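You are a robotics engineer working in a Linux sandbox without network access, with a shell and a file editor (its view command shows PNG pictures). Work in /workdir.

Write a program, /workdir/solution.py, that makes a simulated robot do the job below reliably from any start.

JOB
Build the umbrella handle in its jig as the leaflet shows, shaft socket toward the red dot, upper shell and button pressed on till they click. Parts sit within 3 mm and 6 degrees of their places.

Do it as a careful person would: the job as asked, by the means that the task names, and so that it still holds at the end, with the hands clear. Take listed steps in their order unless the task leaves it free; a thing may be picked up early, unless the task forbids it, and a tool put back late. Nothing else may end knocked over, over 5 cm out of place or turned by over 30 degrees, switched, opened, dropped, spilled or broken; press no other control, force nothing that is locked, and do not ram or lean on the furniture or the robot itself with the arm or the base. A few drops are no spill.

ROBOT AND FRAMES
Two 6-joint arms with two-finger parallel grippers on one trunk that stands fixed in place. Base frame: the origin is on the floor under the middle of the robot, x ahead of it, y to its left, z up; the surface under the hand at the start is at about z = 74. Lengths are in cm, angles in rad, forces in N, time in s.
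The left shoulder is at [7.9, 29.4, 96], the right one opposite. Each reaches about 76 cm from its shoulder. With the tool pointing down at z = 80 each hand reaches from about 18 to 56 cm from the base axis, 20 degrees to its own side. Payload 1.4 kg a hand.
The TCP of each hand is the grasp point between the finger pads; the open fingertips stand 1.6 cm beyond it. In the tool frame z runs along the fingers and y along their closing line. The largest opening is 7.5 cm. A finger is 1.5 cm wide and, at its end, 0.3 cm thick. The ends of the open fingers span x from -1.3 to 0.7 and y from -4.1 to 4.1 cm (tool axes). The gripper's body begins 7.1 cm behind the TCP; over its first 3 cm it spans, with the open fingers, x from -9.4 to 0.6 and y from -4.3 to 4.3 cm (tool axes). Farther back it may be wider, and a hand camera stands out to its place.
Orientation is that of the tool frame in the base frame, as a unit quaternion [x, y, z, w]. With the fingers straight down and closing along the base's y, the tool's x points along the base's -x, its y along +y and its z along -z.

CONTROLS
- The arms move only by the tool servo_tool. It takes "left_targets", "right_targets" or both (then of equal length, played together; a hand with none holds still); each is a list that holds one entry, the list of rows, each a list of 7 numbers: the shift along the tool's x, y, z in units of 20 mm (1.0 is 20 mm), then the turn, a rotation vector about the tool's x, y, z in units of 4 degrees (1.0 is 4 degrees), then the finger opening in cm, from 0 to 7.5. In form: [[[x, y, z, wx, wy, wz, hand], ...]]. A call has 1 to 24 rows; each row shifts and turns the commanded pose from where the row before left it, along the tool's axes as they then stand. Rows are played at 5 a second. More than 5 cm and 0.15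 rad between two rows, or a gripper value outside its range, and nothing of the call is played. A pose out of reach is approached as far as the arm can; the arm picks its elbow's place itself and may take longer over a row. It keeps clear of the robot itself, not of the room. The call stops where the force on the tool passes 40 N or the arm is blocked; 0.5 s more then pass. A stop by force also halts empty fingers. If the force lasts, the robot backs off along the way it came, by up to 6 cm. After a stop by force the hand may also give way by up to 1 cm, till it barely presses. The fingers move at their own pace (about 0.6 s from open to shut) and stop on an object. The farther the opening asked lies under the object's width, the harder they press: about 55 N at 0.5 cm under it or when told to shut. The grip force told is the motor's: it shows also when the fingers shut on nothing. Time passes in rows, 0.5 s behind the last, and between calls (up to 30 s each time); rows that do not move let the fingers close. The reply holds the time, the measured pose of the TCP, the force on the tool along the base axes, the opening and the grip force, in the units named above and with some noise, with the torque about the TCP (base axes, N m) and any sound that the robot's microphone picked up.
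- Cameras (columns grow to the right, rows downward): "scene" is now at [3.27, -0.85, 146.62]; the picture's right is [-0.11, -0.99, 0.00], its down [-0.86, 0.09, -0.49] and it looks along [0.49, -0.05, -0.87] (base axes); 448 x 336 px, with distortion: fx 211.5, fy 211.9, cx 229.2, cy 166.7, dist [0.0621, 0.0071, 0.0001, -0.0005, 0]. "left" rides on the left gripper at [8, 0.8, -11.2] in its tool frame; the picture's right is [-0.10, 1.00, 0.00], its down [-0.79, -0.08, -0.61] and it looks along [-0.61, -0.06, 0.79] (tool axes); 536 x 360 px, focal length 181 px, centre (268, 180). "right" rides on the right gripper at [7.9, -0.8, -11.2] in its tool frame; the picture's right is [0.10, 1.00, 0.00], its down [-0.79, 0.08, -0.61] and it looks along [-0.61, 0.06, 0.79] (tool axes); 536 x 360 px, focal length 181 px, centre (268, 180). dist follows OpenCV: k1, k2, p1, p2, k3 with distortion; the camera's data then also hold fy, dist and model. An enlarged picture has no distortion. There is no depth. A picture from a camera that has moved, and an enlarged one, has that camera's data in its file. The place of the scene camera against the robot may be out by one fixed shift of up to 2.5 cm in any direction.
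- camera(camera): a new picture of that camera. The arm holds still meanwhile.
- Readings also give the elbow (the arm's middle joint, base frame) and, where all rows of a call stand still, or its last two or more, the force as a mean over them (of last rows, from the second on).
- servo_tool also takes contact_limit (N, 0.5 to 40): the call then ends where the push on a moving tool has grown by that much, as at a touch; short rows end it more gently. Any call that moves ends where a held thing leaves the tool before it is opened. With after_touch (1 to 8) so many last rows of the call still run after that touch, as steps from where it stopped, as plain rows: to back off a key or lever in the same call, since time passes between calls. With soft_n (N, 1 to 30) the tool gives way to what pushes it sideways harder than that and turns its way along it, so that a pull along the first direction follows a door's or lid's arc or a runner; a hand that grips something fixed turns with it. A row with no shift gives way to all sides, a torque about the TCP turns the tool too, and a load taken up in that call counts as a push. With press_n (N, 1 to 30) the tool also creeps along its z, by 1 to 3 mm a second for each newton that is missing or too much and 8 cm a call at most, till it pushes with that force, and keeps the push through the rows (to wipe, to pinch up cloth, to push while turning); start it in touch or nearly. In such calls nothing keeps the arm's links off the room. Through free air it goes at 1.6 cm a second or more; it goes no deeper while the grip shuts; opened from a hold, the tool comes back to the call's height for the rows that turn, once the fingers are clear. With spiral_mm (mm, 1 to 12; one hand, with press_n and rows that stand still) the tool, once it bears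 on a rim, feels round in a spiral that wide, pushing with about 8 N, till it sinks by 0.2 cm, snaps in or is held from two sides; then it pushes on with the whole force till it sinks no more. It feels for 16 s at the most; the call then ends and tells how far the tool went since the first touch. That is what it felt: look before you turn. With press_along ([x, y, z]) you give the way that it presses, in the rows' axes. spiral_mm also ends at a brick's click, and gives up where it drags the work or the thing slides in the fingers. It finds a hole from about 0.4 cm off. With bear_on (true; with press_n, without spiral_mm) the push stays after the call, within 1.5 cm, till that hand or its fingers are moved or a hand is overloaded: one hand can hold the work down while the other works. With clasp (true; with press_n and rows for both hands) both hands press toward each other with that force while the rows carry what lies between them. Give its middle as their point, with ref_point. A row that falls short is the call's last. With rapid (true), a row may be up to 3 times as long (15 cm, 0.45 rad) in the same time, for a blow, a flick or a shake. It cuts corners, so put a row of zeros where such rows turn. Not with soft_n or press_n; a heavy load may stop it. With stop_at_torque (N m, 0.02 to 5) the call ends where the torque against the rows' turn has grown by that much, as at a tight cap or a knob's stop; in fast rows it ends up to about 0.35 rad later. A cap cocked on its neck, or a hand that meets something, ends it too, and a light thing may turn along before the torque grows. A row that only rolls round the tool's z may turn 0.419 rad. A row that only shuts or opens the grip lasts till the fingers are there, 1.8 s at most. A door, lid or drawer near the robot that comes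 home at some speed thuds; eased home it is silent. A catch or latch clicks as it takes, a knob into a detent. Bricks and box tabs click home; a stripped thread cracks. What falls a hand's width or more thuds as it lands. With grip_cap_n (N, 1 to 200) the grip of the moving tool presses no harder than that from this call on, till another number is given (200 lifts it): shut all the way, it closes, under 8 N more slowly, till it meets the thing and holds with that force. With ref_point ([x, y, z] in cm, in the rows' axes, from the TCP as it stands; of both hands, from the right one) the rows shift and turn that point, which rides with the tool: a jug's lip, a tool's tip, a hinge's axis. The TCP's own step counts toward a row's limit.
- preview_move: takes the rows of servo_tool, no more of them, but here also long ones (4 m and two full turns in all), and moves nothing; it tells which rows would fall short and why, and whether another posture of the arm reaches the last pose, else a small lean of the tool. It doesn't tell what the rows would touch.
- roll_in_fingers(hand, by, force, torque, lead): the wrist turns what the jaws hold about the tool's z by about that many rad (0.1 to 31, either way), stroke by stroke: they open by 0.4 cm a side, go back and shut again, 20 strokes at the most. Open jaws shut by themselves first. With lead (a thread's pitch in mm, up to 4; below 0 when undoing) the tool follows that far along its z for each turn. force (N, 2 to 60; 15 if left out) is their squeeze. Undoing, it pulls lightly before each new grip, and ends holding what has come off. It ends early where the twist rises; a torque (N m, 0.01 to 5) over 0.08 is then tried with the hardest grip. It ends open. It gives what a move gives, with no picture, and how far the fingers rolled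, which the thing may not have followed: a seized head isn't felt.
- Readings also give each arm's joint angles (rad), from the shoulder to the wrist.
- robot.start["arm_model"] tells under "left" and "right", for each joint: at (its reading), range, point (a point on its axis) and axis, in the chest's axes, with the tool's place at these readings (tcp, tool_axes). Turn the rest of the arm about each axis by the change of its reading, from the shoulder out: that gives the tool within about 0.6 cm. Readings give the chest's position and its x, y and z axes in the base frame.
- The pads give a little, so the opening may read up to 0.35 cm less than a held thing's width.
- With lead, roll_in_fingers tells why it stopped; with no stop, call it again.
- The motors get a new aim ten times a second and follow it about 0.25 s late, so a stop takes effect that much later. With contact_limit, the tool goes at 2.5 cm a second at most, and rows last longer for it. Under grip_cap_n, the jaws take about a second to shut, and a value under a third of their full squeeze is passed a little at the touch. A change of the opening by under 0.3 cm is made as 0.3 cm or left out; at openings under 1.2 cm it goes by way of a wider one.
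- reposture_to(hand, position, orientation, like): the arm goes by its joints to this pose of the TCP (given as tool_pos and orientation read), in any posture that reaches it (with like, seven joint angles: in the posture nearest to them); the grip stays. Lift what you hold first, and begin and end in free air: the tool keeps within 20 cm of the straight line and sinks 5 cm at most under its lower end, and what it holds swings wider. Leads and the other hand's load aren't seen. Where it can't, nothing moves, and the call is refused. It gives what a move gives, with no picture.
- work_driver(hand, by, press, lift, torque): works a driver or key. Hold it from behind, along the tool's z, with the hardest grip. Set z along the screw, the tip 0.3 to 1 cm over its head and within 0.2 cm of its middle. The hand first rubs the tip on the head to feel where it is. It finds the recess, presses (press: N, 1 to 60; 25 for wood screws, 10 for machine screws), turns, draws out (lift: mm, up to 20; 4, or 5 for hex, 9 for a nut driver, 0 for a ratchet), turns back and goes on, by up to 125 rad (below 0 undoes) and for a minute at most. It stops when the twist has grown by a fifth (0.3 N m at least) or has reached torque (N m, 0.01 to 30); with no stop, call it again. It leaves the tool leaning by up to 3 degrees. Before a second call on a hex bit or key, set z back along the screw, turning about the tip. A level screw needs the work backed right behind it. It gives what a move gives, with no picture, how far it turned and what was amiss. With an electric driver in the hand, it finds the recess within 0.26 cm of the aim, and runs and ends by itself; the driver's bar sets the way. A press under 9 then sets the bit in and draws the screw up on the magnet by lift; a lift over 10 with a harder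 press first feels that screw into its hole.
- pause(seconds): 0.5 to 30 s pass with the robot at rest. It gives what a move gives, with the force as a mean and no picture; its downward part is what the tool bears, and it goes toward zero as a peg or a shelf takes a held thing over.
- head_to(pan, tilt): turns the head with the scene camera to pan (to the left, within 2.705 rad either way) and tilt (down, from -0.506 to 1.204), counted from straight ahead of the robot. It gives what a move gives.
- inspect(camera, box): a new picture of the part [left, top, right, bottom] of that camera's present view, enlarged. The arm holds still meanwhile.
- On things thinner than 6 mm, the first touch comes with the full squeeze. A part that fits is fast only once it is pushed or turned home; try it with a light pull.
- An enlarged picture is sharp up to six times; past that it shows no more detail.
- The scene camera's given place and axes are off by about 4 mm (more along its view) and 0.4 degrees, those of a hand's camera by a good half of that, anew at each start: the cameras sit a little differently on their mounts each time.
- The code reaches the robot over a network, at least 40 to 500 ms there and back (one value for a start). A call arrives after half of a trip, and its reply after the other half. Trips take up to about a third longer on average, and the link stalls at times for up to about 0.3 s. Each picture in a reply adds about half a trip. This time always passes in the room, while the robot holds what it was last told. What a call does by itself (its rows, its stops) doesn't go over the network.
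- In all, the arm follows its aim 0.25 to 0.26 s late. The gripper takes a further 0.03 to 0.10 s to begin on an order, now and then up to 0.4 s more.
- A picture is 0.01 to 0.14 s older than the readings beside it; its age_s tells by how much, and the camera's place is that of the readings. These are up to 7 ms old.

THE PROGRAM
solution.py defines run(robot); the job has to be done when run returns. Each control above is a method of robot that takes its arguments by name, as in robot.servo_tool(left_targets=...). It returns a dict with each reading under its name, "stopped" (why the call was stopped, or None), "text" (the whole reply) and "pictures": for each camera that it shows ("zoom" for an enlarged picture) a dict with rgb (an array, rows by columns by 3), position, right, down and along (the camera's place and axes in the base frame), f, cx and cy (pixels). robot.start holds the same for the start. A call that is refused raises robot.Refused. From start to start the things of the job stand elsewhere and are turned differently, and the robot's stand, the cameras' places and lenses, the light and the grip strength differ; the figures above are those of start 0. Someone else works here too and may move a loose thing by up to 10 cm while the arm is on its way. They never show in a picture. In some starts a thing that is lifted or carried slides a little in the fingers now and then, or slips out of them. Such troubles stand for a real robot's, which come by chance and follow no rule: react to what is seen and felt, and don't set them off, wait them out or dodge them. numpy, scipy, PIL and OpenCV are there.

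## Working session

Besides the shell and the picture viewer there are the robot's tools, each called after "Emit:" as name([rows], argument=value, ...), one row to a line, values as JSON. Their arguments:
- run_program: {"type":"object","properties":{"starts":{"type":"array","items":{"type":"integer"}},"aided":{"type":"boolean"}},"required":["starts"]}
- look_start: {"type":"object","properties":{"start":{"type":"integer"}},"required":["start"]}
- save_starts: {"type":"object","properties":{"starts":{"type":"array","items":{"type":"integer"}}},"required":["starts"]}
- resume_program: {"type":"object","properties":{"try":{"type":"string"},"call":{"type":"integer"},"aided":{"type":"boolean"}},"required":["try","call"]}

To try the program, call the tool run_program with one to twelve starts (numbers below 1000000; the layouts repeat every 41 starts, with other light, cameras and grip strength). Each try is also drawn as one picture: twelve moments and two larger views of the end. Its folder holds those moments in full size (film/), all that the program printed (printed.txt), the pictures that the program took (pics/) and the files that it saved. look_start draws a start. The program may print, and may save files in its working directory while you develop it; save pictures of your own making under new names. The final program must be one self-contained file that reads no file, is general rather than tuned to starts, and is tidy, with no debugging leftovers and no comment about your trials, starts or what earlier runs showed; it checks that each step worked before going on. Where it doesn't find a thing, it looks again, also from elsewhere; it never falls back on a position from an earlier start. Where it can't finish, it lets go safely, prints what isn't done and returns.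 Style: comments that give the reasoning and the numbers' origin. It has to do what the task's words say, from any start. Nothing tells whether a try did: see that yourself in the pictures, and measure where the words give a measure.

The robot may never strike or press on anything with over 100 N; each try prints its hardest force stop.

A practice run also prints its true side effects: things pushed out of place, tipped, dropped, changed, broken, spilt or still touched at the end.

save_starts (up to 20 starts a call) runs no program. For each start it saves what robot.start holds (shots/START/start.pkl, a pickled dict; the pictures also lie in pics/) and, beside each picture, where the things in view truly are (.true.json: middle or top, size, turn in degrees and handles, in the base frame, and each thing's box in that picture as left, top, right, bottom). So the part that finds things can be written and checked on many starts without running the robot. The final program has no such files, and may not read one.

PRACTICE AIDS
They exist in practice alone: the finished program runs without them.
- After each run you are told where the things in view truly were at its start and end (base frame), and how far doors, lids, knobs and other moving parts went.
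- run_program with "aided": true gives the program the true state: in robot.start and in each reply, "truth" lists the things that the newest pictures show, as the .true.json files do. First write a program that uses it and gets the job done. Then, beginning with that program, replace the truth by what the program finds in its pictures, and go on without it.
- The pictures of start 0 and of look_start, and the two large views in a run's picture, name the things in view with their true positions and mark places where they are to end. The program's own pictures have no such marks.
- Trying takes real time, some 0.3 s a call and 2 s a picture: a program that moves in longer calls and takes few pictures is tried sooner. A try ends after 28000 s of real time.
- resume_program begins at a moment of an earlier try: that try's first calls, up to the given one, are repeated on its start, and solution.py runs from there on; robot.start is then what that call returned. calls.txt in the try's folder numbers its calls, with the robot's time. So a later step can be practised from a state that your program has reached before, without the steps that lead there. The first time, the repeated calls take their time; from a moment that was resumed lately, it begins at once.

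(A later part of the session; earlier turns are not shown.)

```bash
cd /workdir; cat src/40_vision.py src/50_belief.py
```

```text
# ----------------------------------------------------------------------------
# Vision: finds a shape by its edges and colour, and fits its pose to the edges
# ----------------------------------------------------------------------------

# Brightness and two colour differences; colour counts double, as shadows have none.
CHANNELS = np.float32([[1 / 3, 1 / 3, 1 / 3], [1.41, 0, -1.41], [0.82, -1.63, 0.82]])

# Added to all pixel values, so that the grain in black does not pass for colour.
DARK = 4.0


def sample(image, pixels):
    pixels = np.float32(pixels)
    shape = pixels.shape[:-1] + image.shape[2:]
    pixels = pixels.reshape(len(pixels), -1, 2)
    return cv2.remap(image, pixels, None, cv2.INTER_LINEAR,
                     borderMode=cv2.BORDER_REPLICATE).reshape(shape)


def blur(image, sigma):
    return cv2.GaussianBlur(image, (0, 0), sigma)


class Picture:
    """A picture without distortion, its colours divided by the bare table's."""

    def __init__(self, colours, f, centre):
        self.colours, self.f, self.centre = np.float32(colours), f, np.asarray(centre, float)
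        self.size = np.array(colours.shape[1::-1])
        self.smooth = blur(self.colours, 0.7)
        self.tone = self.smooth @ CHANNELS.T
        self.cache = {}

    def project(self, points):
        # centre counts from the picture's corner, pixel numbers from a pixel's middle.
        return self.f * points[..., :2] / np.maximum(points[..., 2:], 0.1) + self.centre - 0.5

    def rays(self, pixels):
        flat = (np.asarray(pixels) + 0.5 - self.centre) / self.f
        return np.concatenate([flat, np.ones_like(flat[..., :1])], -1)

    def holds(self, pixels, margin=3):
        return np.all((pixels > margin) & (pixels < self.size - 1 - margin), -1)

    def shrunk(self, scale):
        """The picture made smaller by about this factor, in steps of root two."""
        step = int(round(-2 * np.log2(scale)))
        if step <= 0:
            return self
        if step not in self.cache:
            scale = 2 ** (-step / 2)
            small = cv2.resize(self.colours, None, fx=scale, fy=scale, interpolation=cv2.INTER_AREA)
            self.cache[step] = Picture(small, self.f * scale, self.centre * scale)
        return self.cache[step]

    def likeness(self, colour):
        """For each pixel, from 0 to 1, how well it has this colour."""
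        if colour not in self.cache:
            red, green, blue = np.moveaxis(np.log(self.smooth), 2, 0)
            found = np.dstack([red - green, blue - green, np.log(self.tone[..., 0])])
            off = np.sum(((found - np.float32(colour[0])) / np.float32(colour[1])) ** 2, 2)
            self.cache[colour] = 1 / (1 + (off / 4) ** 2)
        return self.cache[colour]

    def colourful(self):
        """1 where the colour is much stronger than any on the table, floor or paper."""
        return np.float32(np.linalg.norm(self.tone[..., 1:], axis=2) > 0.5 * self.tone[..., 0])

    def grain(self):
        """Edges as vectors at twice their normal's angle, of length 1 where they are plain."""
        if 'grain' not in self.cache:
            dx, dy = (cv2.Sobel(self.tone, -1, *order) / 8 for order in ((1, 0), (0, 1)))
            xx, xy, yy = (np.sum(a * b, 2) for a, b in ((dx, dx), (dx, dy), (dy, dy)))
            # A step of 2.5 % of the table's brightness a pixel counts half, less in the dark.
            full = xx + yy + 0.025 ** 2 * self.tone[..., 0]
            self.cache['grain'] = blur(np.dstack([(xx - yy) / full, 2 * xy / full]), 0.7)
        return self.cache['grain']


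class Edges:
    """The edge points of a shape at a pose (in camera axes) that show in a picture.

    others lists (shape, pose) of what may stand in front of it.
    """

    def __init__(self, picture, shape, where, others=()):
        points, tangents, outward, kinds = shape.edges_from(inverse(where)[:3, 3])
        pixels = picture.project(apply(where, points))
        along = unit(picture.project(apply(where, points + 0.01 * tangents)) - pixels)
        normals = along[:, ::-1] * (1, -1)
        out = picture.project(apply(where, points + 0.01 * outward)) - pixels
        normals *= np.where(np.sum(normals * out, 1) < 0, -1, 1)[:, None]
        depth = apply(where, points)[:, 2]
        keep = picture.holds(pixels) & (depth > 1)
        # Edges that something in front covers or nearly touches would mislead.
        for other, other_where in others:
            back = inverse(other_where)
            for aside in (-2.5, 2.5):
                rays = picture.rays(pixels + aside * normals) * depth[:, None]
                keep &= other.first_hit(back[:3, 3], rays @ back[:3, :3].T) > 0.998
        self.points, self.pixels, self.normals = points[keep], pixels[keep], normals[keep]
        self.outline = kinds[keep] == OUTLINE
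        # Creases show only by shading, so they count less.
        self.weights = np.where(kinds[keep] == CREASE, 0.4, 1.0)
        self.count, self.share = len(self.points), np.mean(keep) if len(keep) else 0.0


def image_motion(picture, where, points):
    """How each point's pixel moves with a small motion of the shape: n x 2 x 6."""
    seen = apply(where, points)
    by_shift = np.zeros((len(points), 2, 3))
    by_shift[:, 0, 0] = by_shift[:, 1, 1] = 1
    by_shift[:, :, 2] = -seen[:, :2] / seen[:, 2:]
    by_shift = picture.f / seen[:, 2, None, None] * by_shift @ where[:3, :3]
    return np.concatenate([by_shift, np.cross(points[:, None], by_shift)], 2)


def coarse_view(picture, shape, where):
    """The picture at a size where the shape is 20 to 60 pixels in radius, by its own size."""
    return picture.shrunk(20 * shape.radius ** 0.5 * where[2, 3] / (picture.f * shape.radius))


def slide(picture, part, where, reach, others=(), on_table=False):
    """Slides the part's edges over the picture by up to reach cm: the best score and pose.

    The score adds how well edges run along the part's and how the colour
    changes across its outline, each from 0 to 1.
    """
    edges = Edges(picture, part, where, others)
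    if edges.count < 15 or not edges.outline.any():
        return -1.0, where
    low = np.floor(edges.pixels.min(0)).astype(int) - 3
    high = np.ceil(edges.pixels.max(0)).astype(int) + 4
    kernel = np.zeros((*(high - low)[::-1], 4), np.float32)

    def mark(pixels, channel, values):
        np.add.at(kernel[..., channel], tuple((np.round(pixels).astype(int) - low).T[::-1]), values)

    nx, ny = edges.normals.T
    weights = edges.weights / edges.weights.sum()
    mark(edges.pixels, 0, weights * (nx * nx - ny * ny))
    mark(edges.pixels, 1, weights * 2 * nx * ny)
    rim, out = edges.pixels[edges.outline], edges.normals[edges.outline]
    mark(rim - 1.5 * out, 2, 0.6 / len(rim))
    mark(rim + 2.0 * out, 2, -0.3 / len(rim))
    mark(rim + 3.0 * out, 3, 0.4 * on_table / len(rim))
    layers = [*np.moveaxis(picture.grain(), 2, 0), picture.likeness(part.colour), picture.likeness(BARE)]
    room = int(np.ceil(reach * picture.f / where[2, 3]))
    start, end = np.maximum(low - room, 0), np.minimum(high + room, picture.size)
    area = np.dstack([layer[start[1]:end[1], start[0]:end[0]] for layer in layers])
    area = np.pad(area, [*zip((start - low + room)[::-1], (high + room - end)[::-1]), (0, 0)])
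    scores = cv2.matchTemplate(area, kernel, cv2.TM_CCORR)
    # A slight pull toward the expected place settles ties.
    steps = np.arange(-room, room + 1)
    scores -= 0.05 * (steps[:, None] ** 2 + steps ** 2) / room ** 2
    row, column = np.unravel_index(scores.argmax(), scores.shape)
    middle = apply(where, part.middle)
    moved = picture.rays(picture.project(middle) + (steps[column], steps[row]))
    return scores[row, column], pose(rot(np.cross(unit(middle), unit(moved)))) @ where


def find_edges(picture, edges, reach, colour=None):
    """Looks across each edge point for the likeliest edge: its offset in pixels and strength."""
    steps = np.arange(-reach - 2, reach + 2.01, 0.5)
    lines = edges.pixels[:, None] + steps[:, None] * edges.normals[:, None]
    along = edges.normals[:, None, ::-1] * (1.5, -1.5)
    tone = sum(sample(picture.tone, lines + side * along) for side in (-1, 0, 1)) / 3
    slope = np.linalg.norm(tone[:, 3:] - tone[:, :-3], axis=2) / 1.5
    strength = (slope / np.sqrt(tone[:, 3:, 0] + tone[:, :-3, 0]) * 1.4)[:, 1:-1]
    places = (steps[3:] + steps[:-3])[1:-1] / 2
    peaks = (slope[:, 1:-1] >= slope[:, :-2]) & (slope[:, 1:-1] > slope[:, 2:])
    merit = peaks * np.sqrt(strength) * np.exp(-0.5 * (places / (0.7 * reach)) ** 2)
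    if colour:
        like = sample(picture.likeness(colour), lines)
        merit *= 0.4 + edges.outline[:, None] * np.maximum(like[:, :-5] - like[:, 5:], 0)
    each, best = np.arange(len(merit)), merit.argmax(1)
    before, at, after = (slope[each, best + i] for i in range(3))
    offset = places[best] + 0.25 * (before - after) / np.minimum(before - 2 * at + after, -1e-9)
    return np.clip(offset, -reach - 1, reach + 1), strength[each, best] * peaks[each, best]


class Fit:
    """The pose that best agrees with the edges in some pictures and with what was expected.

    views lists (picture, shape, its pose in the fitted frame, others in front).
    pose and covariance are the result; support is the share of the edges that
    were found where they should be, and colour how much of the rim has the part's.
    """

    def __init__(self, views, start, expected, covariance, reaches):
        self.pose, self.covariance = start, covariance
        self.support = self.colour = self.share = 0.0
        belief = np.linalg.inv(covariance)
        for reach in reaches:
            found = [self.measure(*view, reach) for view in views]
            if min(edges.count for edges, _, _ in found) < 15:
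                self.support = 0.0
                return
            for width in np.maximum(0.7 * reach * 0.7 ** np.arange(4), 0.8):
                rows = [self.compare(view[0], view[2], *more) for view, more in zip(views, found)]
                motion, miss, weights, clear = (np.concatenate(column) for column in zip(*rows))
                # Neighbouring edge points share their errors: a view counts as
                # about 15 separate points, each good to half a pixel at best.
                trust = weights * clear / (1 + (miss / width) ** 2) ** 2
                trust *= 15 * len(views) / weights.sum() / (0.6 * width) ** 2
                normal = motion.T @ (motion * trust[:, None]) + belief
                pull = motion.T @ (trust * miss) + belief @ between(self.pose, expected)
                self.pose = self.pose @ nudge(np.linalg.solve(normal, pull))
        self.covariance = np.linalg.inv(normal)
        self.support = np.average(clear * (np.abs(miss) < 1.3), weights=weights)
        picture, shape, edges = *views[0][:2], found[0][0]
        self.share = edges.share
        if isinstance(shape, Part) and edges.outline.any():
            inside = (edges.pixels - 2 * edges.normals)[edges.outline]
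            self.colour = sample(picture.likeness(shape.colour), inside).mean()

    def measure(self, picture, shape, offset, others, reach):
        edges = Edges(picture, shape, self.pose @ offset, others)
        if edges.count == 0:
            return edges, None, None
        shifts, strength = find_edges(picture, edges, reach, getattr(shape, 'colour', None))
        # Grain makes slopes of up to about 0.8 % of the table's brightness a pixel.
        clear = np.clip((strength - 0.008) / 0.012, 0, 1)
        return edges, edges.pixels + shifts[:, None] * edges.normals, clear

    def compare(self, picture, offset, edges, targets, clear):
        points = apply(offset, edges.points)
        motion = np.einsum('ni,nij->nj', edges.normals, image_motion(picture, self.pose, points))
        miss = np.sum((targets - picture.project(apply(self.pose, points))) * edges.normals, 1)
        return motion, miss, edges.weights, clear


def fit_part(picture, part, start, expected, covariance, others=()):
    """Fits from a start that slide gave, whose pixels may be larger than the picture's."""
    coarse = picture.f / coarse_view(picture, part, start).f
    reaches = [r for r in (12, 8, 5) if r < 3.5 * coarse] + [3, 2, 2]
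    return Fit([(picture, part, np.eye(4), others)], start, expected, covariance, reaches)


def search_near(picture, part, expected, covariance, slack, others):
    """Searches what the covariance allows, up to three standard deviations, and fits with slack added."""
    small = coarse_view(picture, part, expected)
    root = np.linalg.cholesky(covariance)
    motion = image_motion(small, expected, part.corners) @ root
    drift = motion.mean(0)
    # The two ways in which the outline may change most, other than by sliding.
    _, sizes, ways = np.linalg.svd((motion - drift).reshape(-1, 6) / len(motion) ** 0.5, False)
    counts = np.minimum(4, (2.5 * sizes[:2] / 1.5).astype(int))
    grids = [np.arange(-count, count + 1) * 2.5 / (count + 0.5) for count in counts]
    reach = (3 * np.linalg.norm(drift, 2) + 2) * expected[2, 3] / small.f
    tries = []
    for steps in itertools.product(*grids):
        score, where = slide(small, part, expected @ nudge(root @ (steps @ ways[:2])), reach, others)
        tries.append((score - 0.01 * np.dot(steps, steps), where))
    tries.sort(key=lambda entry: -entry[0])
    fits = [fit_part(picture, part, where, expected, covariance + slack, others) for _, where in tries[:2]]
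    return max(fits, key=lambda fit: fit.support)


def commonest_colour(rgb):
    """The colour round which most of these pixels cluster."""
    logs = np.log(np.reshape(rgb, (-1, 3)) + DARK)
    logs = np.c_[logs[:, 0] - logs[:, 1], logs[:, 2] - logs[:, 1], logs[:, 1]]
    middle = np.median(logs, 0)
    for width in np.repeat([0.08, 0.04, 0.025], 4):
        weights = np.exp(-0.5 * np.sum(((logs - middle) / (width, width, 0.25)) ** 2, 1))
        middle = np.average(logs, 0, weights + 1e-12)
    return np.exp(middle[2] + np.array([middle[0], 0, middle[1]]))


def stitch(tiles):
    """Joins enlargements from one camera place into one picture: rgb, f and centre."""
    f = max(tile['f'] for tile in tiles)
    corners = [f * (np.array(corner) - (tile['cx'], tile['cy'])) / tile['f']
               for tile in tiles for corner in ((0, 0), tile['rgb'].shape[1::-1])]
    centre, size = -np.min(corners, 0), np.ptp(corners, axis=0).astype(int)
    total = np.full((*size[::-1], 4), 1e-6, np.float32)
    for tile in tiles:
        # Exposure differs from tile to tile, so they fade into each other.
        weight = np.outer(*(np.bartlett(n + 2)[1:-1] for n in tile['rgb'].shape[:2]))[..., None]
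        scale = f / tile['f']
        offset = centre - 0.5 + scale * (0.5 - np.array([tile['cx'], tile['cy']]))
        total += cv2.warpAffine(np.float32(np.dstack([tile['rgb'] * weight, weight])),
                                np.c_[scale * np.eye(2), offset], tuple(size))
    return total[..., :3] / total[..., 3:], f, centre


class TableView:
    """A picture laid out on a grid over the table; camera is its pose in the base frame."""

    CELL = 0.2
    GRID = np.dstack(np.meshgrid(np.arange(10, 90, CELL), np.arange(-80, 80, CELL), indexing='ij'))

    def __init__(self, picture, camera, level):
        self.picture, self.camera, self.level = picture, camera, level
        self.bare = self.lay_out(picture.likeness(BARE), 0)

    @classmethod
    def lookup(cls, chart, points):
        cells = np.round((points[:, :2] - cls.GRID[0, 0]) / cls.CELL).astype(int)
        return chart[tuple(np.clip(cells, 0, np.array(chart.shape) - 1).T)]

    def lay_out(self, image, height):
        """What the image shows over each cell at this height above the table."""
        points = np.dstack([self.GRID, np.full(self.GRID.shape[:2], self.level + height)])
        pixels = self.picture.project(apply(inverse(self.camera), points))
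        return sample(image, pixels) * self.picture.holds(pixels)

    @classmethod
    def distance_to(cls, shape, where):
        """For each cell, how far it is from the ground that a shape covers."""
        cells = np.int32((apply(where, shape.corners)[:, 1::-1] - cls.GRID[0, 0, ::-1]) / cls.CELL)
        outside = cv2.fillConvexPoly(np.ones(cls.GRID.shape[:2], np.uint8), cv2.convexHull(cells), 0)
        return cv2.distanceTransform(outside, cv2.DIST_L2, 5) * cls.CELL

    def blobs(self, part, allowed, on_table, count=5):
        """Places where a patch has the part's colour and size, and on the table has bare top round it."""
        like = self.lay_out(self.picture.likeness(part.colour), part.high[2] * 0.6)
        size = part.radius / self.CELL
        merit = (blur(like, 0.4 * size) - blur(like, size)) * allowed
        if on_table:
            merit *= blur(self.bare, size + 4)
        places = []
        while len(places) < count and merit.max() > 0.005:
            places.append(self.GRID[np.unravel_index(merit.argmax(), merit.shape)])
            merit[np.linalg.norm(self.GRID - places[-1], axis=2) < 0.7 * part.radius + 0.5] = 0
        return places

    def search(self, part, rests, allowed, others=(), on_table=True):
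        """The best match of the part in one of its resting poses: score, pose and which rest."""
        back = inverse(self.camera)
        places, best = self.blobs(part, allowed, on_table), (0.0, None, None)
        for rest in rests:
            tries = []
            turns = part.turns if rest[2, 2] > 0.9 else 1
            # Turned in steps that move the rim by about 4 pixels of the coarse view.
            count = int(28 * part.radius ** 0.5 / turns) if turns else 1
            for place, yaw in itertools.product(places, np.arange(count) * 2 * np.pi / count / max(turns, 1)):
                guess = back @ shift(*place, self.level) @ turn(z=yaw) @ rest
                small = coarse_view(self.picture, part, guess)
                tries.append(slide(small, part, guess, 0.4 + 0.3 * part.radius, others, on_table))
            starts = [where for _, where in sorted(tries, key=lambda entry: -entry[0])[:4]]
            for where in starts + [where @ part.twin for where in starts[:2] if part.turns == 1]:
                # The camera's distance from it may be out by 3 %; on the table it lies flat.
                sight = np.r_[unit(inverse(where)[:3, 3]), 0, 0, 0] * 0.03 * where[2, 3]
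                upright = np.r_[0, 0, 0, (self.camera @ where)[2, :3]] * 0.2
                covariance = (np.diag(np.repeat([0.3, 0.02 if on_table else 0.25], 3)) ** 2
                              + np.outer(sight, sight) + np.outer(upright, upright))
                fit = fit_part(self.picture, part, where, where, covariance, others)
                small = coarse_view(self.picture, part, where)
                score = slide(small, part, fit.pose, 0.05, others, on_table)[0] * fit.support
                if score > best[0]:
                    best = score, self.camera @ fit.pose, rest
        return best
# ----------------------------------------------------------------------------
# Belief: one Kalman filter over the arms' errors, the cameras and all things
# ----------------------------------------------------------------------------

class Belief:
    """Holds the joint covariance of its members' errors."""

    def __init__(self):
        self.members, self.covariance = [], np.zeros((0, 0))

    def enrol(self, member, spread):
        old = len(self.covariance)
        self.members.append(member)
        self.covariance = np.pad(self.covariance, (0, len(spread)))
        self.loosen(slice(old, old + len(spread)), spread)
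        return slice(old, old + len(spread))

    def loosen(self, slot, spread, keep=1.0):
        """Keeps a share of the errors in a slot, and adds new ones."""
        self.covariance[slot] *= keep
        self.covariance[:, slot] *= keep
        self.covariance[slot, slot] += np.diag(np.square(spread))

    def relate(self, base, frame):
        """The pose of frame in base, and how it changes with all errors."""
        (base_pose, base_slope), (frame_pose, frame_slope) = base.locate(), frame.locate()
        where = inverse(base_pose) @ frame_pose
        return where, frame_slope - adjoint(inverse(where)) @ base_slope

    def expect(self, base, frame):
        """The pose of frame in base, with its covariance."""
        where, slope = self.relate(base, frame)
        return where, slope @ self.covariance @ slope.T + 1e-7 * np.eye(6)

    def accept(self, base, frame, fit, slack=0.0):
        """Takes over a fit that began from expect(base, frame), its covariance widened by slack."""
        expected, prior = self.expect(base, frame)
        gain = self.covariance @ self.relate(base, frame)[1].T @ np.linalg.inv(prior)
        share = prior @ np.linalg.inv(prior + slack)
        target = expected @ nudge(share @ between(expected, fit.pose))
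        self.covariance -= gain @ share @ (prior + slack - fit.covariance) @ (gain @ share).T
        self.covariance = (self.covariance + self.covariance.T) / 2
        # Repeated, because a first correction may be too large to be linear.
        for _ in range(3):
            step = gain @ between(self.relate(base, frame)[0], target)
            for member in self.members:
                member.correct(step[member.slot])


class Frame:
    """Something that keeps an uncertain pose in a parent frame (None: the robot's base)."""

    def __init__(self, belief, parent=None, local=np.eye(4), spread=np.zeros(6)):
        self.belief, self.parent, self.local = belief, parent, local
        self.slot = belief.enrol(self, spread)

    def locate(self):
        where, slope = np.eye(4), np.zeros((6, len(self.belief.covariance)))
        if self.parent:
            where, slope = self.parent.locate()
        slope = adjoint(inverse(self.local)) @ slope
        slope[:, self.slot] += np.eye(6)
        return where @ self.local, slope

    @property
    def pose(self):
        return self.parent.pose @ self.local if self.parent else self.local

    def correct(self, step):
        self.local = self.local @ nudge(step)

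    def loosen(self, spread):
        self.belief.loosen(self.slot, spread)

    def restart(self, parent, local, spread):
        """Forgets what was known of it."""
        self.parent, self.local = parent, local
        self.belief.loosen(self.slot, spread, keep=0.0)

    def turn_over(self, change):
        """Takes other axes on the same body."""
        self.local = self.local @ change
        carry = np.eye(len(self.belief.covariance))
        carry[self.slot, self.slot] = adjoint(inverse(change))
        self.belief.covariance = carry @ self.belief.covariance @ carry.T

    def hand_over(self, parent):
        """Moves with a new parent from now on, from where it is."""
        self.local, slope = self.belief.relate(parent, self)
        change = np.eye(slope.shape[1])
        change[self.slot] = slope
        self.parent, self.belief.covariance = parent, change @ self.belief.covariance @ change.T
```

```bash
cd /workdir; cat src/60_arms.py src/75_plans.py
```

```text
# ----------------------------------------------------------------------------
# Arms
# ----------------------------------------------------------------------------

class Trouble(Exception):
    """A step did not go as planned, and is worth another try."""


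class Lost(Exception):
    """The job cannot go on."""


def nearest_rotation(matrix):
    return Rotation.from_matrix(matrix).as_matrix()


def camera_pose(picture):
    axes = np.c_[picture['right'], picture['down'], picture['along']]
    return pose(nearest_rotation(axes), picture['position'])


def raised(poses, height):
    return shift(z=height) @ poses


class Chain:
    """An arm's six joints after the robot's own model; works on many postures at once."""

    ELBOW, ROLL = 2, 5
    # The elbow is straight at 0.24 rad. Within 0.3 rad of that, a newton along the arm
    # hardly shows at the motors: the hand shakes, and friction passes for a large force.
    LEAST_BEND = 0.54

    def __init__(self, model, chest):
        self.real = [i for i, axis in enumerate(model['axis']) if any(axis)]
        self.at = np.array(model['at'])[self.real]
        self.low, self.high = np.array(model['range'])[self.real].T
        self.low[self.ELBOW] = 0.3
        self.points = apply(chest, np.array(model['point'])[self.real])
        self.axes = unit(np.array(model['axis'])[self.real]) @ chest[:3, :3].T
        self.home = chest @ pose(nearest_rotation(np.transpose(model['tool_axes'])), model['tcp'])
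        self.foot = self.points[0, :2]

    def forward(self, joints):
        """The tool's poses, and a point on each joint's axis and that axis."""
        moved = np.tile(np.eye(4), (len(joints), 1, 1))
        points, axes = [], []
        for point, axis, angles in zip(self.points, self.axes, (joints - self.at).T):
            points.append(moved[:, :3, :3] @ point + moved[:, :3, 3])
            axes.append(moved[:, :3, :3] @ axis)
            cross, angles = skew(axis), angles[:, None, None]
            step = np.tile(np.eye(4), (len(joints), 1, 1))
            step[:, :3, :3] += np.sin(angles) * cross + (1 - np.cos(angles)) * (cross @ cross)
            step[:, :3, 3] = point - step[:, :3, :3] @ point
            moved = moved @ step
        return moved @ self.home, np.stack(points, 1), np.stack(axes, 1)

    def slopes(self, joints):
        """The tool's poses, and their motion in tool axes for a turn of each joint."""
        tools, points, axes = self.forward(joints)
        shifts = np.cross(axes, tools[:, None, :3, 3] - points)
        motion = np.concatenate([shifts @ tools[:, :3, :3], axes @ tools[:, :3, :3]], 2)
        return tools, motion.transpose(0, 2, 1)

    def solve(self, goals, joints=None):
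        """Joint angles for these tool poses, and whether each is reached."""
        if joints is None:
            # From a middle posture with the tool down, turned and rolled toward the goal.
            away = goals[:, :2, 3] - self.foot
            bearing = np.arctan2(away[:, 1], away[:, 0])
            joints = np.tile([0, 0.5, 1.5, 1.0, np.pi / 2, 0], (len(goals), 1))
            joints[:, 0] = -bearing
            rest = np.linalg.inv(self.forward(joints)[0]) @ goals
            joints[:, self.ROLL] = -np.arctan2(rest[:, 1, 0] - rest[:, 0, 1], rest[:, 0, 0] + rest[:, 1, 1])
        joints = np.clip(np.broadcast_to(joints, (len(goals), 6)), self.low, self.high)
        # A radian counts as 20 cm, about the hand's length.
        scale = np.array([1, 1, 1, 20, 20, 20.0])
        for _ in range(25):
            tools, motion = self.slopes(joints)
            rest = np.linalg.inv(tools) @ goals
            miss = np.c_[rest[:, :3, 3], rot_vector(rest[:, :3, :3])] * scale
            if np.abs(miss).max() < 1e-3:
                break
            across = motion.transpose(0, 2, 1) * scale
            step = np.linalg.solve(across @ across.transpose(0, 2, 1) + 0.1 * np.eye(6),
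                                   across @ miss[..., None])[..., 0]
            step /= np.maximum(1, np.abs(step).max(1, keepdims=True) / 0.4)
            joints = np.clip(joints + step, self.low, self.high)
        return joints, np.abs(miss).max(1) < 0.02

    def strain(self, joints):
        """A cost that grows near the joints' ends and with a straight elbow."""
        spare = np.minimum(joints - self.low, self.high - joints)
        return (np.sum(np.maximum(0, 1 - spare / 0.2) ** 2, 1) * 4
                + np.maximum(0, (1.1, 0.85) - joints[:, [self.ELBOW]]) ** 2 @ (9, 60))

    def loads(self, joints):
        """Each joint's torque in N m from the weight beyond it, with guessed masses."""
        tools, points, axes = (each[0] for each in self.forward(joints[None]))
        masses = [(points[1:3].mean(0), 1.4), (points[2:4].mean(0), 1.0), (points[4], 0.45),
                  (points[5], 0.4), (apply(tools, (-4, 0, -10)), 0.6)]
        return np.array([sum(axes[i] @ np.cross(place - points[i], (0, 0, -0.098 * mass))
                             for place, mass in masses[max(i - 1, 0):]) for i in range(6)])


class Arm:
    """One arm: where its hand truly is, as a frame of the belief, and how to move it.

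    The joints stand off their readings by a fixed offset, by a give under
    weight and by a rest that changes with the posture.
    """

    OFFSET, GIVE, REST = 0.03, 0.003, 0.004
    # N m for each rad that a motor trails its aim, as the force readings tell.
    STIFFNESS = np.array([80, 80, 80, 12, 12, 12])
    OPEN = 7.5

    def __init__(self, robot, belief, side):
        self.robot, self.belief, self.side = robot, belief, side
        start = robot.start
        chest = pose(nearest_rotation(np.transpose(start['chest axes'])), start['chest position'])
        self.chain = Chain(start['arm_model'][side], chest)
        self.errors = np.zeros(18)
        self.slot = belief.enrol(self, np.repeat([self.OFFSET, self.GIVE, self.REST], 6))
        self.joints = np.array(start[side + '_joint angles'])[self.chain.real]
        self.read(start)
        self.aim, self.aim_known, self.opening = self.reading, True, self.OPEN
        mount = inverse(self.reading) @ camera_pose(start['pictures'][side])
        self.camera = Camera(self, mount, np.repeat([0.25, 0.003], 3), side, start)
        self.held, self.hold, self.snaps = None, None, 0

    def read(self, reply):
        matrix = Rotation.from_quat(reply[self.side + '_orientation']).as_matrix()
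        self.gap, self.angles, before = reply[self.side + '_finger_gap'], reply[self.side + '_joint angles'], self.joints
        self.reading = pose(matrix, reply[self.side + '_tool_pos'])
        self.joints = self.chain.solve(self.reading[None], before)[0][0]
        # Even the least move takes up the gears' play anew.
        keep = 0.95 * np.exp(-np.linalg.norm(self.joints - before))
        self.errors[12:] *= keep
        rest = slice(self.slot.start + 12, self.slot.stop)
        self.belief.loosen(rest, np.full(6, self.REST * np.sqrt(1 - keep ** 2)), keep)

    def bend(self, joints):
        """The motion from read to true hand at these joint readings, and its slope."""
        by_error = np.hstack([np.eye(6), np.diag(self.chain.loads(joints)), np.eye(6)])
        tools, motion = self.chain.slopes(np.array([joints, joints + by_error @ self.errors]))
        return tools[1] @ inverse(tools[0]), motion[1] @ by_error

    def locate(self):
        bend, by_error = self.bend(self.joints)
        slope = np.zeros((6, len(self.belief.covariance)))
        slope[:, self.slot] = by_error
        return bend @ self.reading, slope

    @property
    def pose(self):
        return self.bend(self.joints)[0] @ self.reading

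    def correct(self, step):
        self.errors += step

    def offsets(self):
        """How far the joints stand off their readings now; good to 2 mm for other postures."""
        return self.errors[:6] + self.errors[6:12] * self.chain.loads(self.joints) + self.errors[12:]

    def solve(self, goals, near=None):
        """Joint readings that put the hand truly at these poses, and whether each is reached."""
        off = self.offsets()
        joints, reached = self.chain.solve(goals, None if near is None else near + off)
        joints = joints - off
        reached &= np.all((joints > self.chain.low) & (joints < self.chain.high), 1)
        # With a little to spare for corrections.
        return joints, reached & (joints[:, Chain.ELBOW] > Chain.LEAST_BEND + 0.08)

    def as_read(self, goal, near=None):
        """What the readings will say when the hand is truly at goal."""
        joints = self.joints if near is None else near
        for _ in range(2):
            reading = inverse(self.bend(joints)[0]) @ goal
            joints = self.chain.solve(reading[None], joints)[0][0]
        if joints[Chain.ELBOW] < Chain.LEAST_BEND:
            raise Trouble(f'the {self.side} arm would have to stretch too far')
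        return reading

    def play(self, aims, openings=None, **options):
        """Aims at these poses in turn, one a row; returns the last reply."""
        rows = []
        for aim, self.opening in zip(aims, openings or [self.opening] * len(aims)):
            whole = between(self.aim, aim)
            # A row may shift by 5 cm and turn by 0.15 rad at the most.
            for left in range(int(max(np.linalg.norm(whole[:3]) / 4.5, np.linalg.norm(whole[3:]) / 0.14)), -1, -1):
                step = between(self.aim, aim) / (left + 1)
                self.aim = self.aim @ nudge(step)
                rows.append(np.r_[step[:3] / 2, np.degrees(step[3:]) / 4, self.opening].tolist())
        for first in range(0, len(rows), 24):
            reply = self.robot.servo_tool(**{self.side + '_targets': [rows[first:first + 24]]}, **options)
            self.read(reply)
            self.snaps += 'snap' in reply['text']
            short = 'out of reach' in reply['text']
            if reply['stopped'] or short:
                # The robot has chosen its own aim, within a centimetre or two of the hand.
                self.aim, self.aim_known = self.reading, False
            if reply['stopped']:
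                raise Trouble(f"the {self.side} arm was stopped: {reply['stopped']}")
            if short and (first + 24 < len(rows) or np.linalg.norm((aims[-1] - self.aim)[:3, 3]) > 1.5):
                raise Trouble(f'the {self.side} arm fell short')
        return reply

    def reset_aim(self):
        """Rows only shift the robot's aim; after a stop this sets it outright. For free air only."""
        if self.aim_known:
            return
        try:
            self.read(self.robot.reposture_to(
                hand=self.side, position=self.aim[:3, 3].tolist(), like=list(self.angles),
                orientation=Rotation.from_matrix(self.aim[:3, :3]).as_quat().tolist()))
            self.aim_known = True
        except self.robot.Refused:
            # It is tried again at the next halt.
            pass

    def glide(self, aim, pace=0.8, rest=3):
        """Aims along a straight line at up to pace cm a row, then rests; the joints need a second."""
        step = between(self.aim, aim)
        count = int(np.ceil(max(np.linalg.norm(step[:3]), 20 * np.linalg.norm(step[3:]), 1e-3) / pace))
        aims = [self.aim @ nudge(step * (row + 1) / count) for row in range(count)]
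        return self.play(aims + [aim] * rest)

    def move(self, goal, **options):
        return self.glide(self.as_read(goal), **options)

    def rise(self, height):
        """Takes off any push and lifts the hand straight."""
        # The shoulder starts late, which would draw the hand 2 mm inward.
        outward = unit(self.reading[:2, 3] - self.chain.foot)
        self.glide(shift(*0.2 * outward, 0.4) @ self.reading, rest=0)
        self.glide(raised(self.aim, height), pace=0.6)

    def bearing_down(self, joints, push):
        """The aim with which the fingertips push straight down from this posture, with push N.

        An aim straight below them would also push sideways, up to as hard.
        """
        tool, points, axes = (each[0] for each in self.chain.forward(joints[None]))
        torques = np.sum(axes * np.cross(apply(tool, (0, 0, 1.4)) - points, (0, 0, -0.01 * push)), 1)
        aimed = np.clip(joints + torques / self.STIFFNESS, self.chain.low + 0.03, self.chain.high - 0.03)
        return self.chain.forward(aimed[None])[0][0]

    def grip(self, opening, **options):
        """Changes the opening gently. The aim goes to where the hand is, so that it stays there."""
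        steps = np.linspace(min(self.gap, self.OPEN), opening, 2 + int(abs(opening - self.gap) / 1.5))
        openings = [*steps[1:], opening, opening, opening]
        return self.play([raised(self.reading, 0.15)] * len(openings), openings, **options)

    def fingers(self):
        """Both fingers as (shape, pose in the hand)."""
        return [(shape, shift(y=side * self.gap / 2)) for side, shape in FINGERS.items()]


class Camera(Frame):
    """A camera as a frame of the belief; table is the bare table's colour as it sees it."""

    def __init__(self, arm_or_head, mount, spread, name, start):
        super().__init__(arm_or_head.belief, arm_or_head, mount, spread)
        lens = start['pictures'][name]
        self.name, self.f, self.centre = name, lens['f'], np.array([lens['cx'], lens['cy']])
        self.size = np.array(lens['rgb'].shape[1::-1])
        self.table = commonest_colour(lens['rgb'][::4, ::4])

    def box(self, points, margin):
        """The least box that shows these points with a margin in cm, at most six times enlarged."""
        seen = apply(inverse(self.pose), points)
        if seen[:, 2].min() < 1:
            return None
        pixels = self.f * seen[:, :2] / seen[:, 2:] + self.centre
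        middle = (pixels.min(0) + pixels.max(0)) / 2
        span = np.ptp(pixels, axis=0) + 2 * margin * self.f / seen[:, 2].mean()
        size = self.size * np.clip((span / self.size).max(), 1 / 5.9, 1)
        corner = np.clip(middle - size / 2, 0, self.size - size)
        return [int(value) for value in (*corner, *(corner + size))]

# ----------------------------------------------------------------------------
# Plans: which arm takes a part and how, and whether it needs a stop on the way
# ----------------------------------------------------------------------------

# How much wider than a part the fingers open to take it, and at least to let it go.
PICK_SPARE, RELEASE_SPARE = 1.4, 0.5
# The gripper's body meets the table when it leans beyond -25 degrees, its camera beyond 48.
PITCHES = np.radians(np.arange(-20, 46, 5))
# In the planner's costs, 1 is a mild drawback and 10 is barely possible.
STOP_COST, NO_WAY = 5, 50.0


class Hold:
    """An arm's hand on a part: its pose, the pinch's middle and the way out, in the part's frame."""

    def __init__(self, cost, arm, hand, centre, width, back, grip=None):
        self.cost, self.arm, self.hand = cost, arm, hand
        self.centre, self.width, self.back, self.grip = centre, width, back, grip


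def repeats_of(part):
    """The turns about z that leave a part looking the same."""
    count = part.turns or 24
    return np.array([turn(z=2 * np.pi * i / count) for i in range(count)])


def sight_cost(step, hold):
    """How badly the hand's camera would see the part go in: hidden shell, or a flat view."""
    hand, camera = step.seat @ hold.hand, hold.arm.camera.local[:3, 3]
    points = apply(inverse(hand), LOWER.point[::20])
    hits = [shape.first_hit(camera - Y * side * hold.width / 2, points - camera)
            for side, shape in FINGERS.items()]
    # Distance is what a camera tells worst; from above, that error does no harm.
    flat = np.linalg.norm(unit(hand[:3, :3] @ camera)[:2])
    return 4 * np.mean(np.min(hits, 0) < 1) + 4 * flat ** 2


def finger_skin(hands, openings):
    """Points on both fingers for each of these hand poses."""
    wide = np.broadcast_to(openings, len(hands))[:, None, None] * Y / 2
    points = np.concatenate([(FINGER_POINTS + wide) * (1, side, 1) for side in (1, -1)], 1)
    return points @ hands[:, :3, :3].transpose(0, 2, 1) + hands[:, None, :3, 3]


def headroom(hands, openings):
    """The z of the lowest point of the fingers and the hand's body for each hand pose."""
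    up = hands[:, 2, :3]
    fingers = (up[:, ::2] @ FINGER_POINTS[:, ::2].T
               - np.abs(up[:, 1:2]) * (FINGER_POINTS[:, 1] + np.reshape(openings, (-1, 1)) / 2))
    balls = up @ HAND_BALLS[:, :3].T - HAND_BALLS[:, 3] + 0.3
    return hands[:, 2, 3] + np.minimum(fingers.min(1), balls.min(1))


def least_lean(part, hand, width):
    """The part's pose over a table, as upright and low as this hand on it allows, and how awkward that is.

    Let go at up to 25 degrees, even the block still falls on its foot: it tips at 35.
    """
    for lean in np.radians([0, 8, 16, 25, 40, 60, 90, 180]):
        turns = np.array([turn(*lean * np.array([x, y, 0])) for x, y in circle(0, 0, 1, 16)])
        turns[:, 2, 3] = -(turns[:, 2, :3] @ part.corners.T).min(1)
        drops = np.maximum(0, 0.1 - headroom(turns @ hand, width + RELEASE_SPARE))
        if drops.min() <= 0.6 * (lean == 0):
            break
    return raised(turns[drops.argmin()], drops.min()), lean + 2 * (lean > 0.5) + 0.5 * drops.min()


class Planner:
    def __init__(self, room):
        self.room, self.chance = room, np.random.default_rng(0)
        # Where the hands were each time that the present step went wrong; the next try should differ.
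        self.mishaps = []

    def rate(self, arm, hands, openings, skip):
        """The cost of each hand pose; infinite if it cannot be had."""
        joints, reached = arm.solve(hands)
        costs = np.full(len(hands), np.inf)
        if reached.any():
            reached[reached] = arm.solve(raised(hands[reached], 3.0), joints[reached])[1]
        if reached.any():
            openings = np.broadcast_to(openings, len(hands))[reached]
            gaps = self.room.clearance(arm, joints[reached], openings, skip=skip, mind_other=False)
            costs[reached] = np.where(gaps > 0.03, arm.chain.strain(joints[reached])
                                      + 8 * np.maximum(0, 0.6 - gaps), np.inf)
        for poses in self.mishaps:
            # Poses count as alike within 6 cm and 20 degrees.
            costs += 3 * np.exp(-np.sum(((hands - poses[arm]) / (0.5, 0.5, 0.5, 6)) ** 2, (1, 2)))
        return costs

    def holds(self, step, where, placing):
        """For each arm, grip, side and pitch, the best hold on the part at where."""
        repeats, found = repeats_of(step.part), []
        flips = (0, np.pi) if step.part.turns == 1 else (0,)
        for arm, grip in itertools.product(self.room.arms, step.grips):
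            kinds = list(itertools.product(flips, PITCHES))
            hands = np.array([repeats @ grip.hand(*kind) for kind in kinds])
            costs = self.rate(arm, raised(where @ hands.reshape(-1, 4, 4), grip.lift * placing),
                              grip.width + (RELEASE_SPARE if placing else PICK_SPARE),
                              [self.room.things[step.part]]).reshape(len(kinds), -1)
            for (_, pitch), row, choices in zip(kinds, costs, hands):
                # Leaning by 15 degrees sets the pads squarest on a part.
                found.append(Hold(row.min() + 2 * (pitch - 0.26) ** 2, arm, choices[row.argmin()],
                                  (grip.x, 0, step.part.middle[2]), grip.width, Z, grip))
        return found

    def loose_holds(self, arm, thing, count=20000):
        """Holds that will do to fetch a far, leaning or tumbled part, found by random trial."""
        part, chance = thing.part, self.chance
        picks = chance.integers(len(PINCHES[part]), size=count)
        centres, lines, widths = (np.array(column)[picks] for column in zip(*PINCHES[part]))
        closing = unit(lines + chance.normal(size=(count, 3)) * chance.choice([0.02, 0.25], (count, 1)))
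        askew = np.arccos(np.sum(closing * lines, 1).clip(0, 1))
        closing *= chance.choice([1, -1], (count, 1))
        level = unit(np.cross(closing, -thing.pose[2, :3]))
        pitch = chance.uniform(-0.45, 1.05, (count, 1))
        along = np.cos(pitch) * np.cross(level, closing) - np.sin(pitch) * level
        across = np.cross(closing, along)
        # The spot of the pad that meets the pinch, and how far that is from the pad's rim.
        pad_x, pad_z = chance.uniform(-0.4, 0.5, count), 1.5 - 0.7 * chance.random(count) ** 1.5
        margin = np.min([0.6 - pad_x, 1.6 - pad_z, 0.7 * (pad_x - pad_z + 2.06)], 0)
        hands = np.tile(np.eye(4), (count, 1, 1))
        hands[:, :3] = np.stack([across, closing, along,
                                 centres - pad_x[:, None] * across - pad_z[:, None] * along], 2)
        costs = 1 + 12 * askew + 12 * np.maximum(0, 0.5 - margin)
        good = np.flatnonzero(askew < 0.5)
        good = good[headroom(thing.pose @ hands[good], widths[good] + PICK_SPARE) > self.room.level + 0.12]
        good = good[arm.solve(thing.pose @ hands[good])[1]][:3000] if len(good) else good
        # The open fingers must pass the part, and the pinch be the first that they close on.
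        for back, spare in ((0, 0.1 + 2 * askew), *((back, PICK_SPARE) for back in (0, 0.7, 1.5, 3))):
            skin = finger_skin(hands[good] @ shift(z=-back), (widths + spare)[good])
            good = good[part.gap(skin, 0.1).min(1) > 0.03]
        if not len(good):
            return []
        costs[good] += self.rate(arm, thing.pose @ hands[good], widths[good] + PICK_SPARE, [thing])
        # A tumbled part needs a hand that lets it be set upright.
        good = good[np.argsort(costs[good] + 6 * np.maximum(0, along[good, 2] + 0.6))[:200]]
        return [Hold(costs[i] + 6 * least_lean(part, hands[i], widths[i])[1], arm, hands[i],
                     centres[i], widths[i], -along[i]) for i in good]

    def elbow_room(self, thing):
        """Maps how far each place is from the other things, the clutter and the table's edge."""
        room = self.room
        charts = [room.inland, room.clutter] + [TableView.distance_to(other.part, other.pose)
                                                for other in room.things.values() if other.seen and other is not thing]
        return np.min(charts, 0)

    def best_stop(self, step, hold, hand, onward):
        """Where to set the part down from this hand on it, for one of the onward holds to take it up.

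        Returns the cost and the part's pose there, before its lean.
        """
        room, part, thing = self.room, step.part, self.room.things[step.part]
        stance = least_lean(part, hand, hold.width)[0]
        space = np.minimum(room.free + 0.5, self.elbow_room(thing))
        places = TableView.GRID[::13, ::13][space[::13, ::13] > 2]
        turns = np.array([turn(z=yaw) for yaw in np.radians(np.arange(0, 360, 20))])
        rims = part.point[::8] @ turns[:, :2, :3].transpose(0, 2, 1) + places[:, None, None]
        margins = TableView.lookup(space, rims.reshape(-1, 2)).reshape(rims.shape[:3]).min(2)
        # 1.5 cm round the part are needed, 3 are welcome.
        crowded = np.where(margins > 1.5, np.maximum(0, 3 - margins), np.inf)
        for each in (thing, room.things[JIG]):
            crowded += 0.02 * np.linalg.norm(places - each.pose[:2, 3], axis=1)[:, None]
        chosen = np.argsort(crowded.min(1))[:70]
        spots = np.vstack([shift(*places[i], room.level) @ turns for i in chosen])
        costs = crowded[chosen].ravel() + self.rate(hold.arm, spots @ stance @ hand, hold.width + PICK_SPARE, [thing])
        later = np.full(len(spots), NO_WAY)
        for each in onward:
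            later = np.minimum(later, each.cost + self.rate(each.arm, spots @ each.hand,
                                                            each.width + PICK_SPARE, [thing]))
        # It can be taken up by any of its like sides.
        later = later.reshape(len(spots) // 18, part.turns or 18, -1)
        costs += np.broadcast_to(later.min(1, keepdims=True), later.shape).ravel()
        return costs.min(), spots[costs.argmin()]

    def is_too_far(self, thing, hold):
        """Whether a part had better be drawn nearer than taken with this hold, if there is one."""
        away = min(np.linalg.norm(thing.pose[:2, 3] - arm.chain.foot) for arm in self.room.arms)
        if away < 55 or tilt_of(thing.pose) > 0.1:
            return False
        if hold is None or (hold.cost > 7 and len(self.mishaps) > 1):
            return True
        return hold.arm.solve((thing.pose @ hold.hand)[None])[0][0, Chain.ELBOW] < 0.78

    def drag(self, thing):
        """How to draw a far part nearer with the shut fingertips: arm, hand at its top, and the way."""
        corners = apply(thing.pose, thing.part.corners)
        face = corners[corners[:, 2] > corners[:, 2].max() - 0.1]
        top = face.mean(0)
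        arm = min(self.room.arms, key=lambda arm: np.linalg.norm(top[:2] - arm.chain.foot))
        outward = turn(z=np.arctan2(*(top[:2] - arm.chain.foot)[::-1]))
        edge = ((face - top) @ outward[:3, 0]).max()
        hands = np.array([outward @ turn(z=yaw) @ turn(y=np.pi - lean) @ turn(z=roll) for yaw, lean, roll in np.radians(
            list(itertools.product((-15, 0, 15), range(20, 66, 3), range(-90, 91, 15))))])
        tips = finger_skin(hands, 0)
        lowest = tips[np.arange(len(tips)), tips[..., 2].argmin(1)]
        # Past the far edge the tips hook the part; on its top they slip by half of the way.
        for reach in (edge + 0.8, edge + 0.3, 0.6 * edge, 0):
            hands[:, :3, 3] = top + reach * outward[:3, 0] - lowest
            costs = self.rate(arm, hands, 0, [thing])
            if np.isfinite(costs.min()):
                break
        ways = [apply(outward @ turn(z=aside), (-length, 0, 0))
                for length in (7, 4) for aside in np.radians([0, 20, -20, 40, -40, 60, -60])]
        space = self.elbow_room(thing)
        for way in ways if np.isfinite(costs.min()) else ():
            track = np.linspace(0, 1, 8)[:, None] * way
            gaps = TableView.lookup(space, (corners + track[:, None]).reshape(-1, 3)).reshape(8, -1).min(1)
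            hand = hands[costs.argmin()]
            if (gaps.min() >= min(gaps[0], 0.6)
                    and np.isfinite(self.rate(arm, np.array([shift(*at) @ hand for at in track]), 0, [thing])).all()):
                return arm, hand, way
        return None

    def seating_holds(self, step):
        holds = self.holds(step, self.room.seat_of(step), True)
        for hold in holds:
            hold.cost += sight_cost(step, hold)
        return holds

    @staticmethod
    def best_few(holds):
        """The cheapest hold for each arm, width and side of the part; three at the most."""
        kinds = {}
        for hold in sorted(holds, key=lambda hold: hold.cost):
            if np.isfinite(hold.cost):
                kinds.setdefault((hold.arm, hold.width, hold.hand[0, 0] + hold.hand[1, 0] > 0), hold)
        return list(kinds.values())[:3]

    def plan(self, step):
        """The hold to take the part with, and the holds to go on with if it needs a stop; or None."""
        thing = self.room.things[step.part]
        picks, places = self.holds(step, thing.pose, False), self.seating_holds(step)
        pick, place = min(zip(picks, places), key=lambda pair: pair[0].cost + pair[1].cost)
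        best, onward = (pick.cost + place.cost, pick, None), self.best_few(places)
        if min(hold.cost for hold in picks) > 5:
            picks += [hold for arm in self.room.arms for hold in self.loose_holds(arm, thing)]
        for hold in self.best_few(picks) if onward else ():
            if hold.cost + STOP_COST + onward[0].cost < best[0]:
                cost = hold.cost + STOP_COST + self.best_stop(step, hold, hold.hand, onward)[0]
                best = min(best, (cost, hold, onward), key=lambda option: option[0])
        return best[1:] if best[0] < NO_WAY else (None, None)
```

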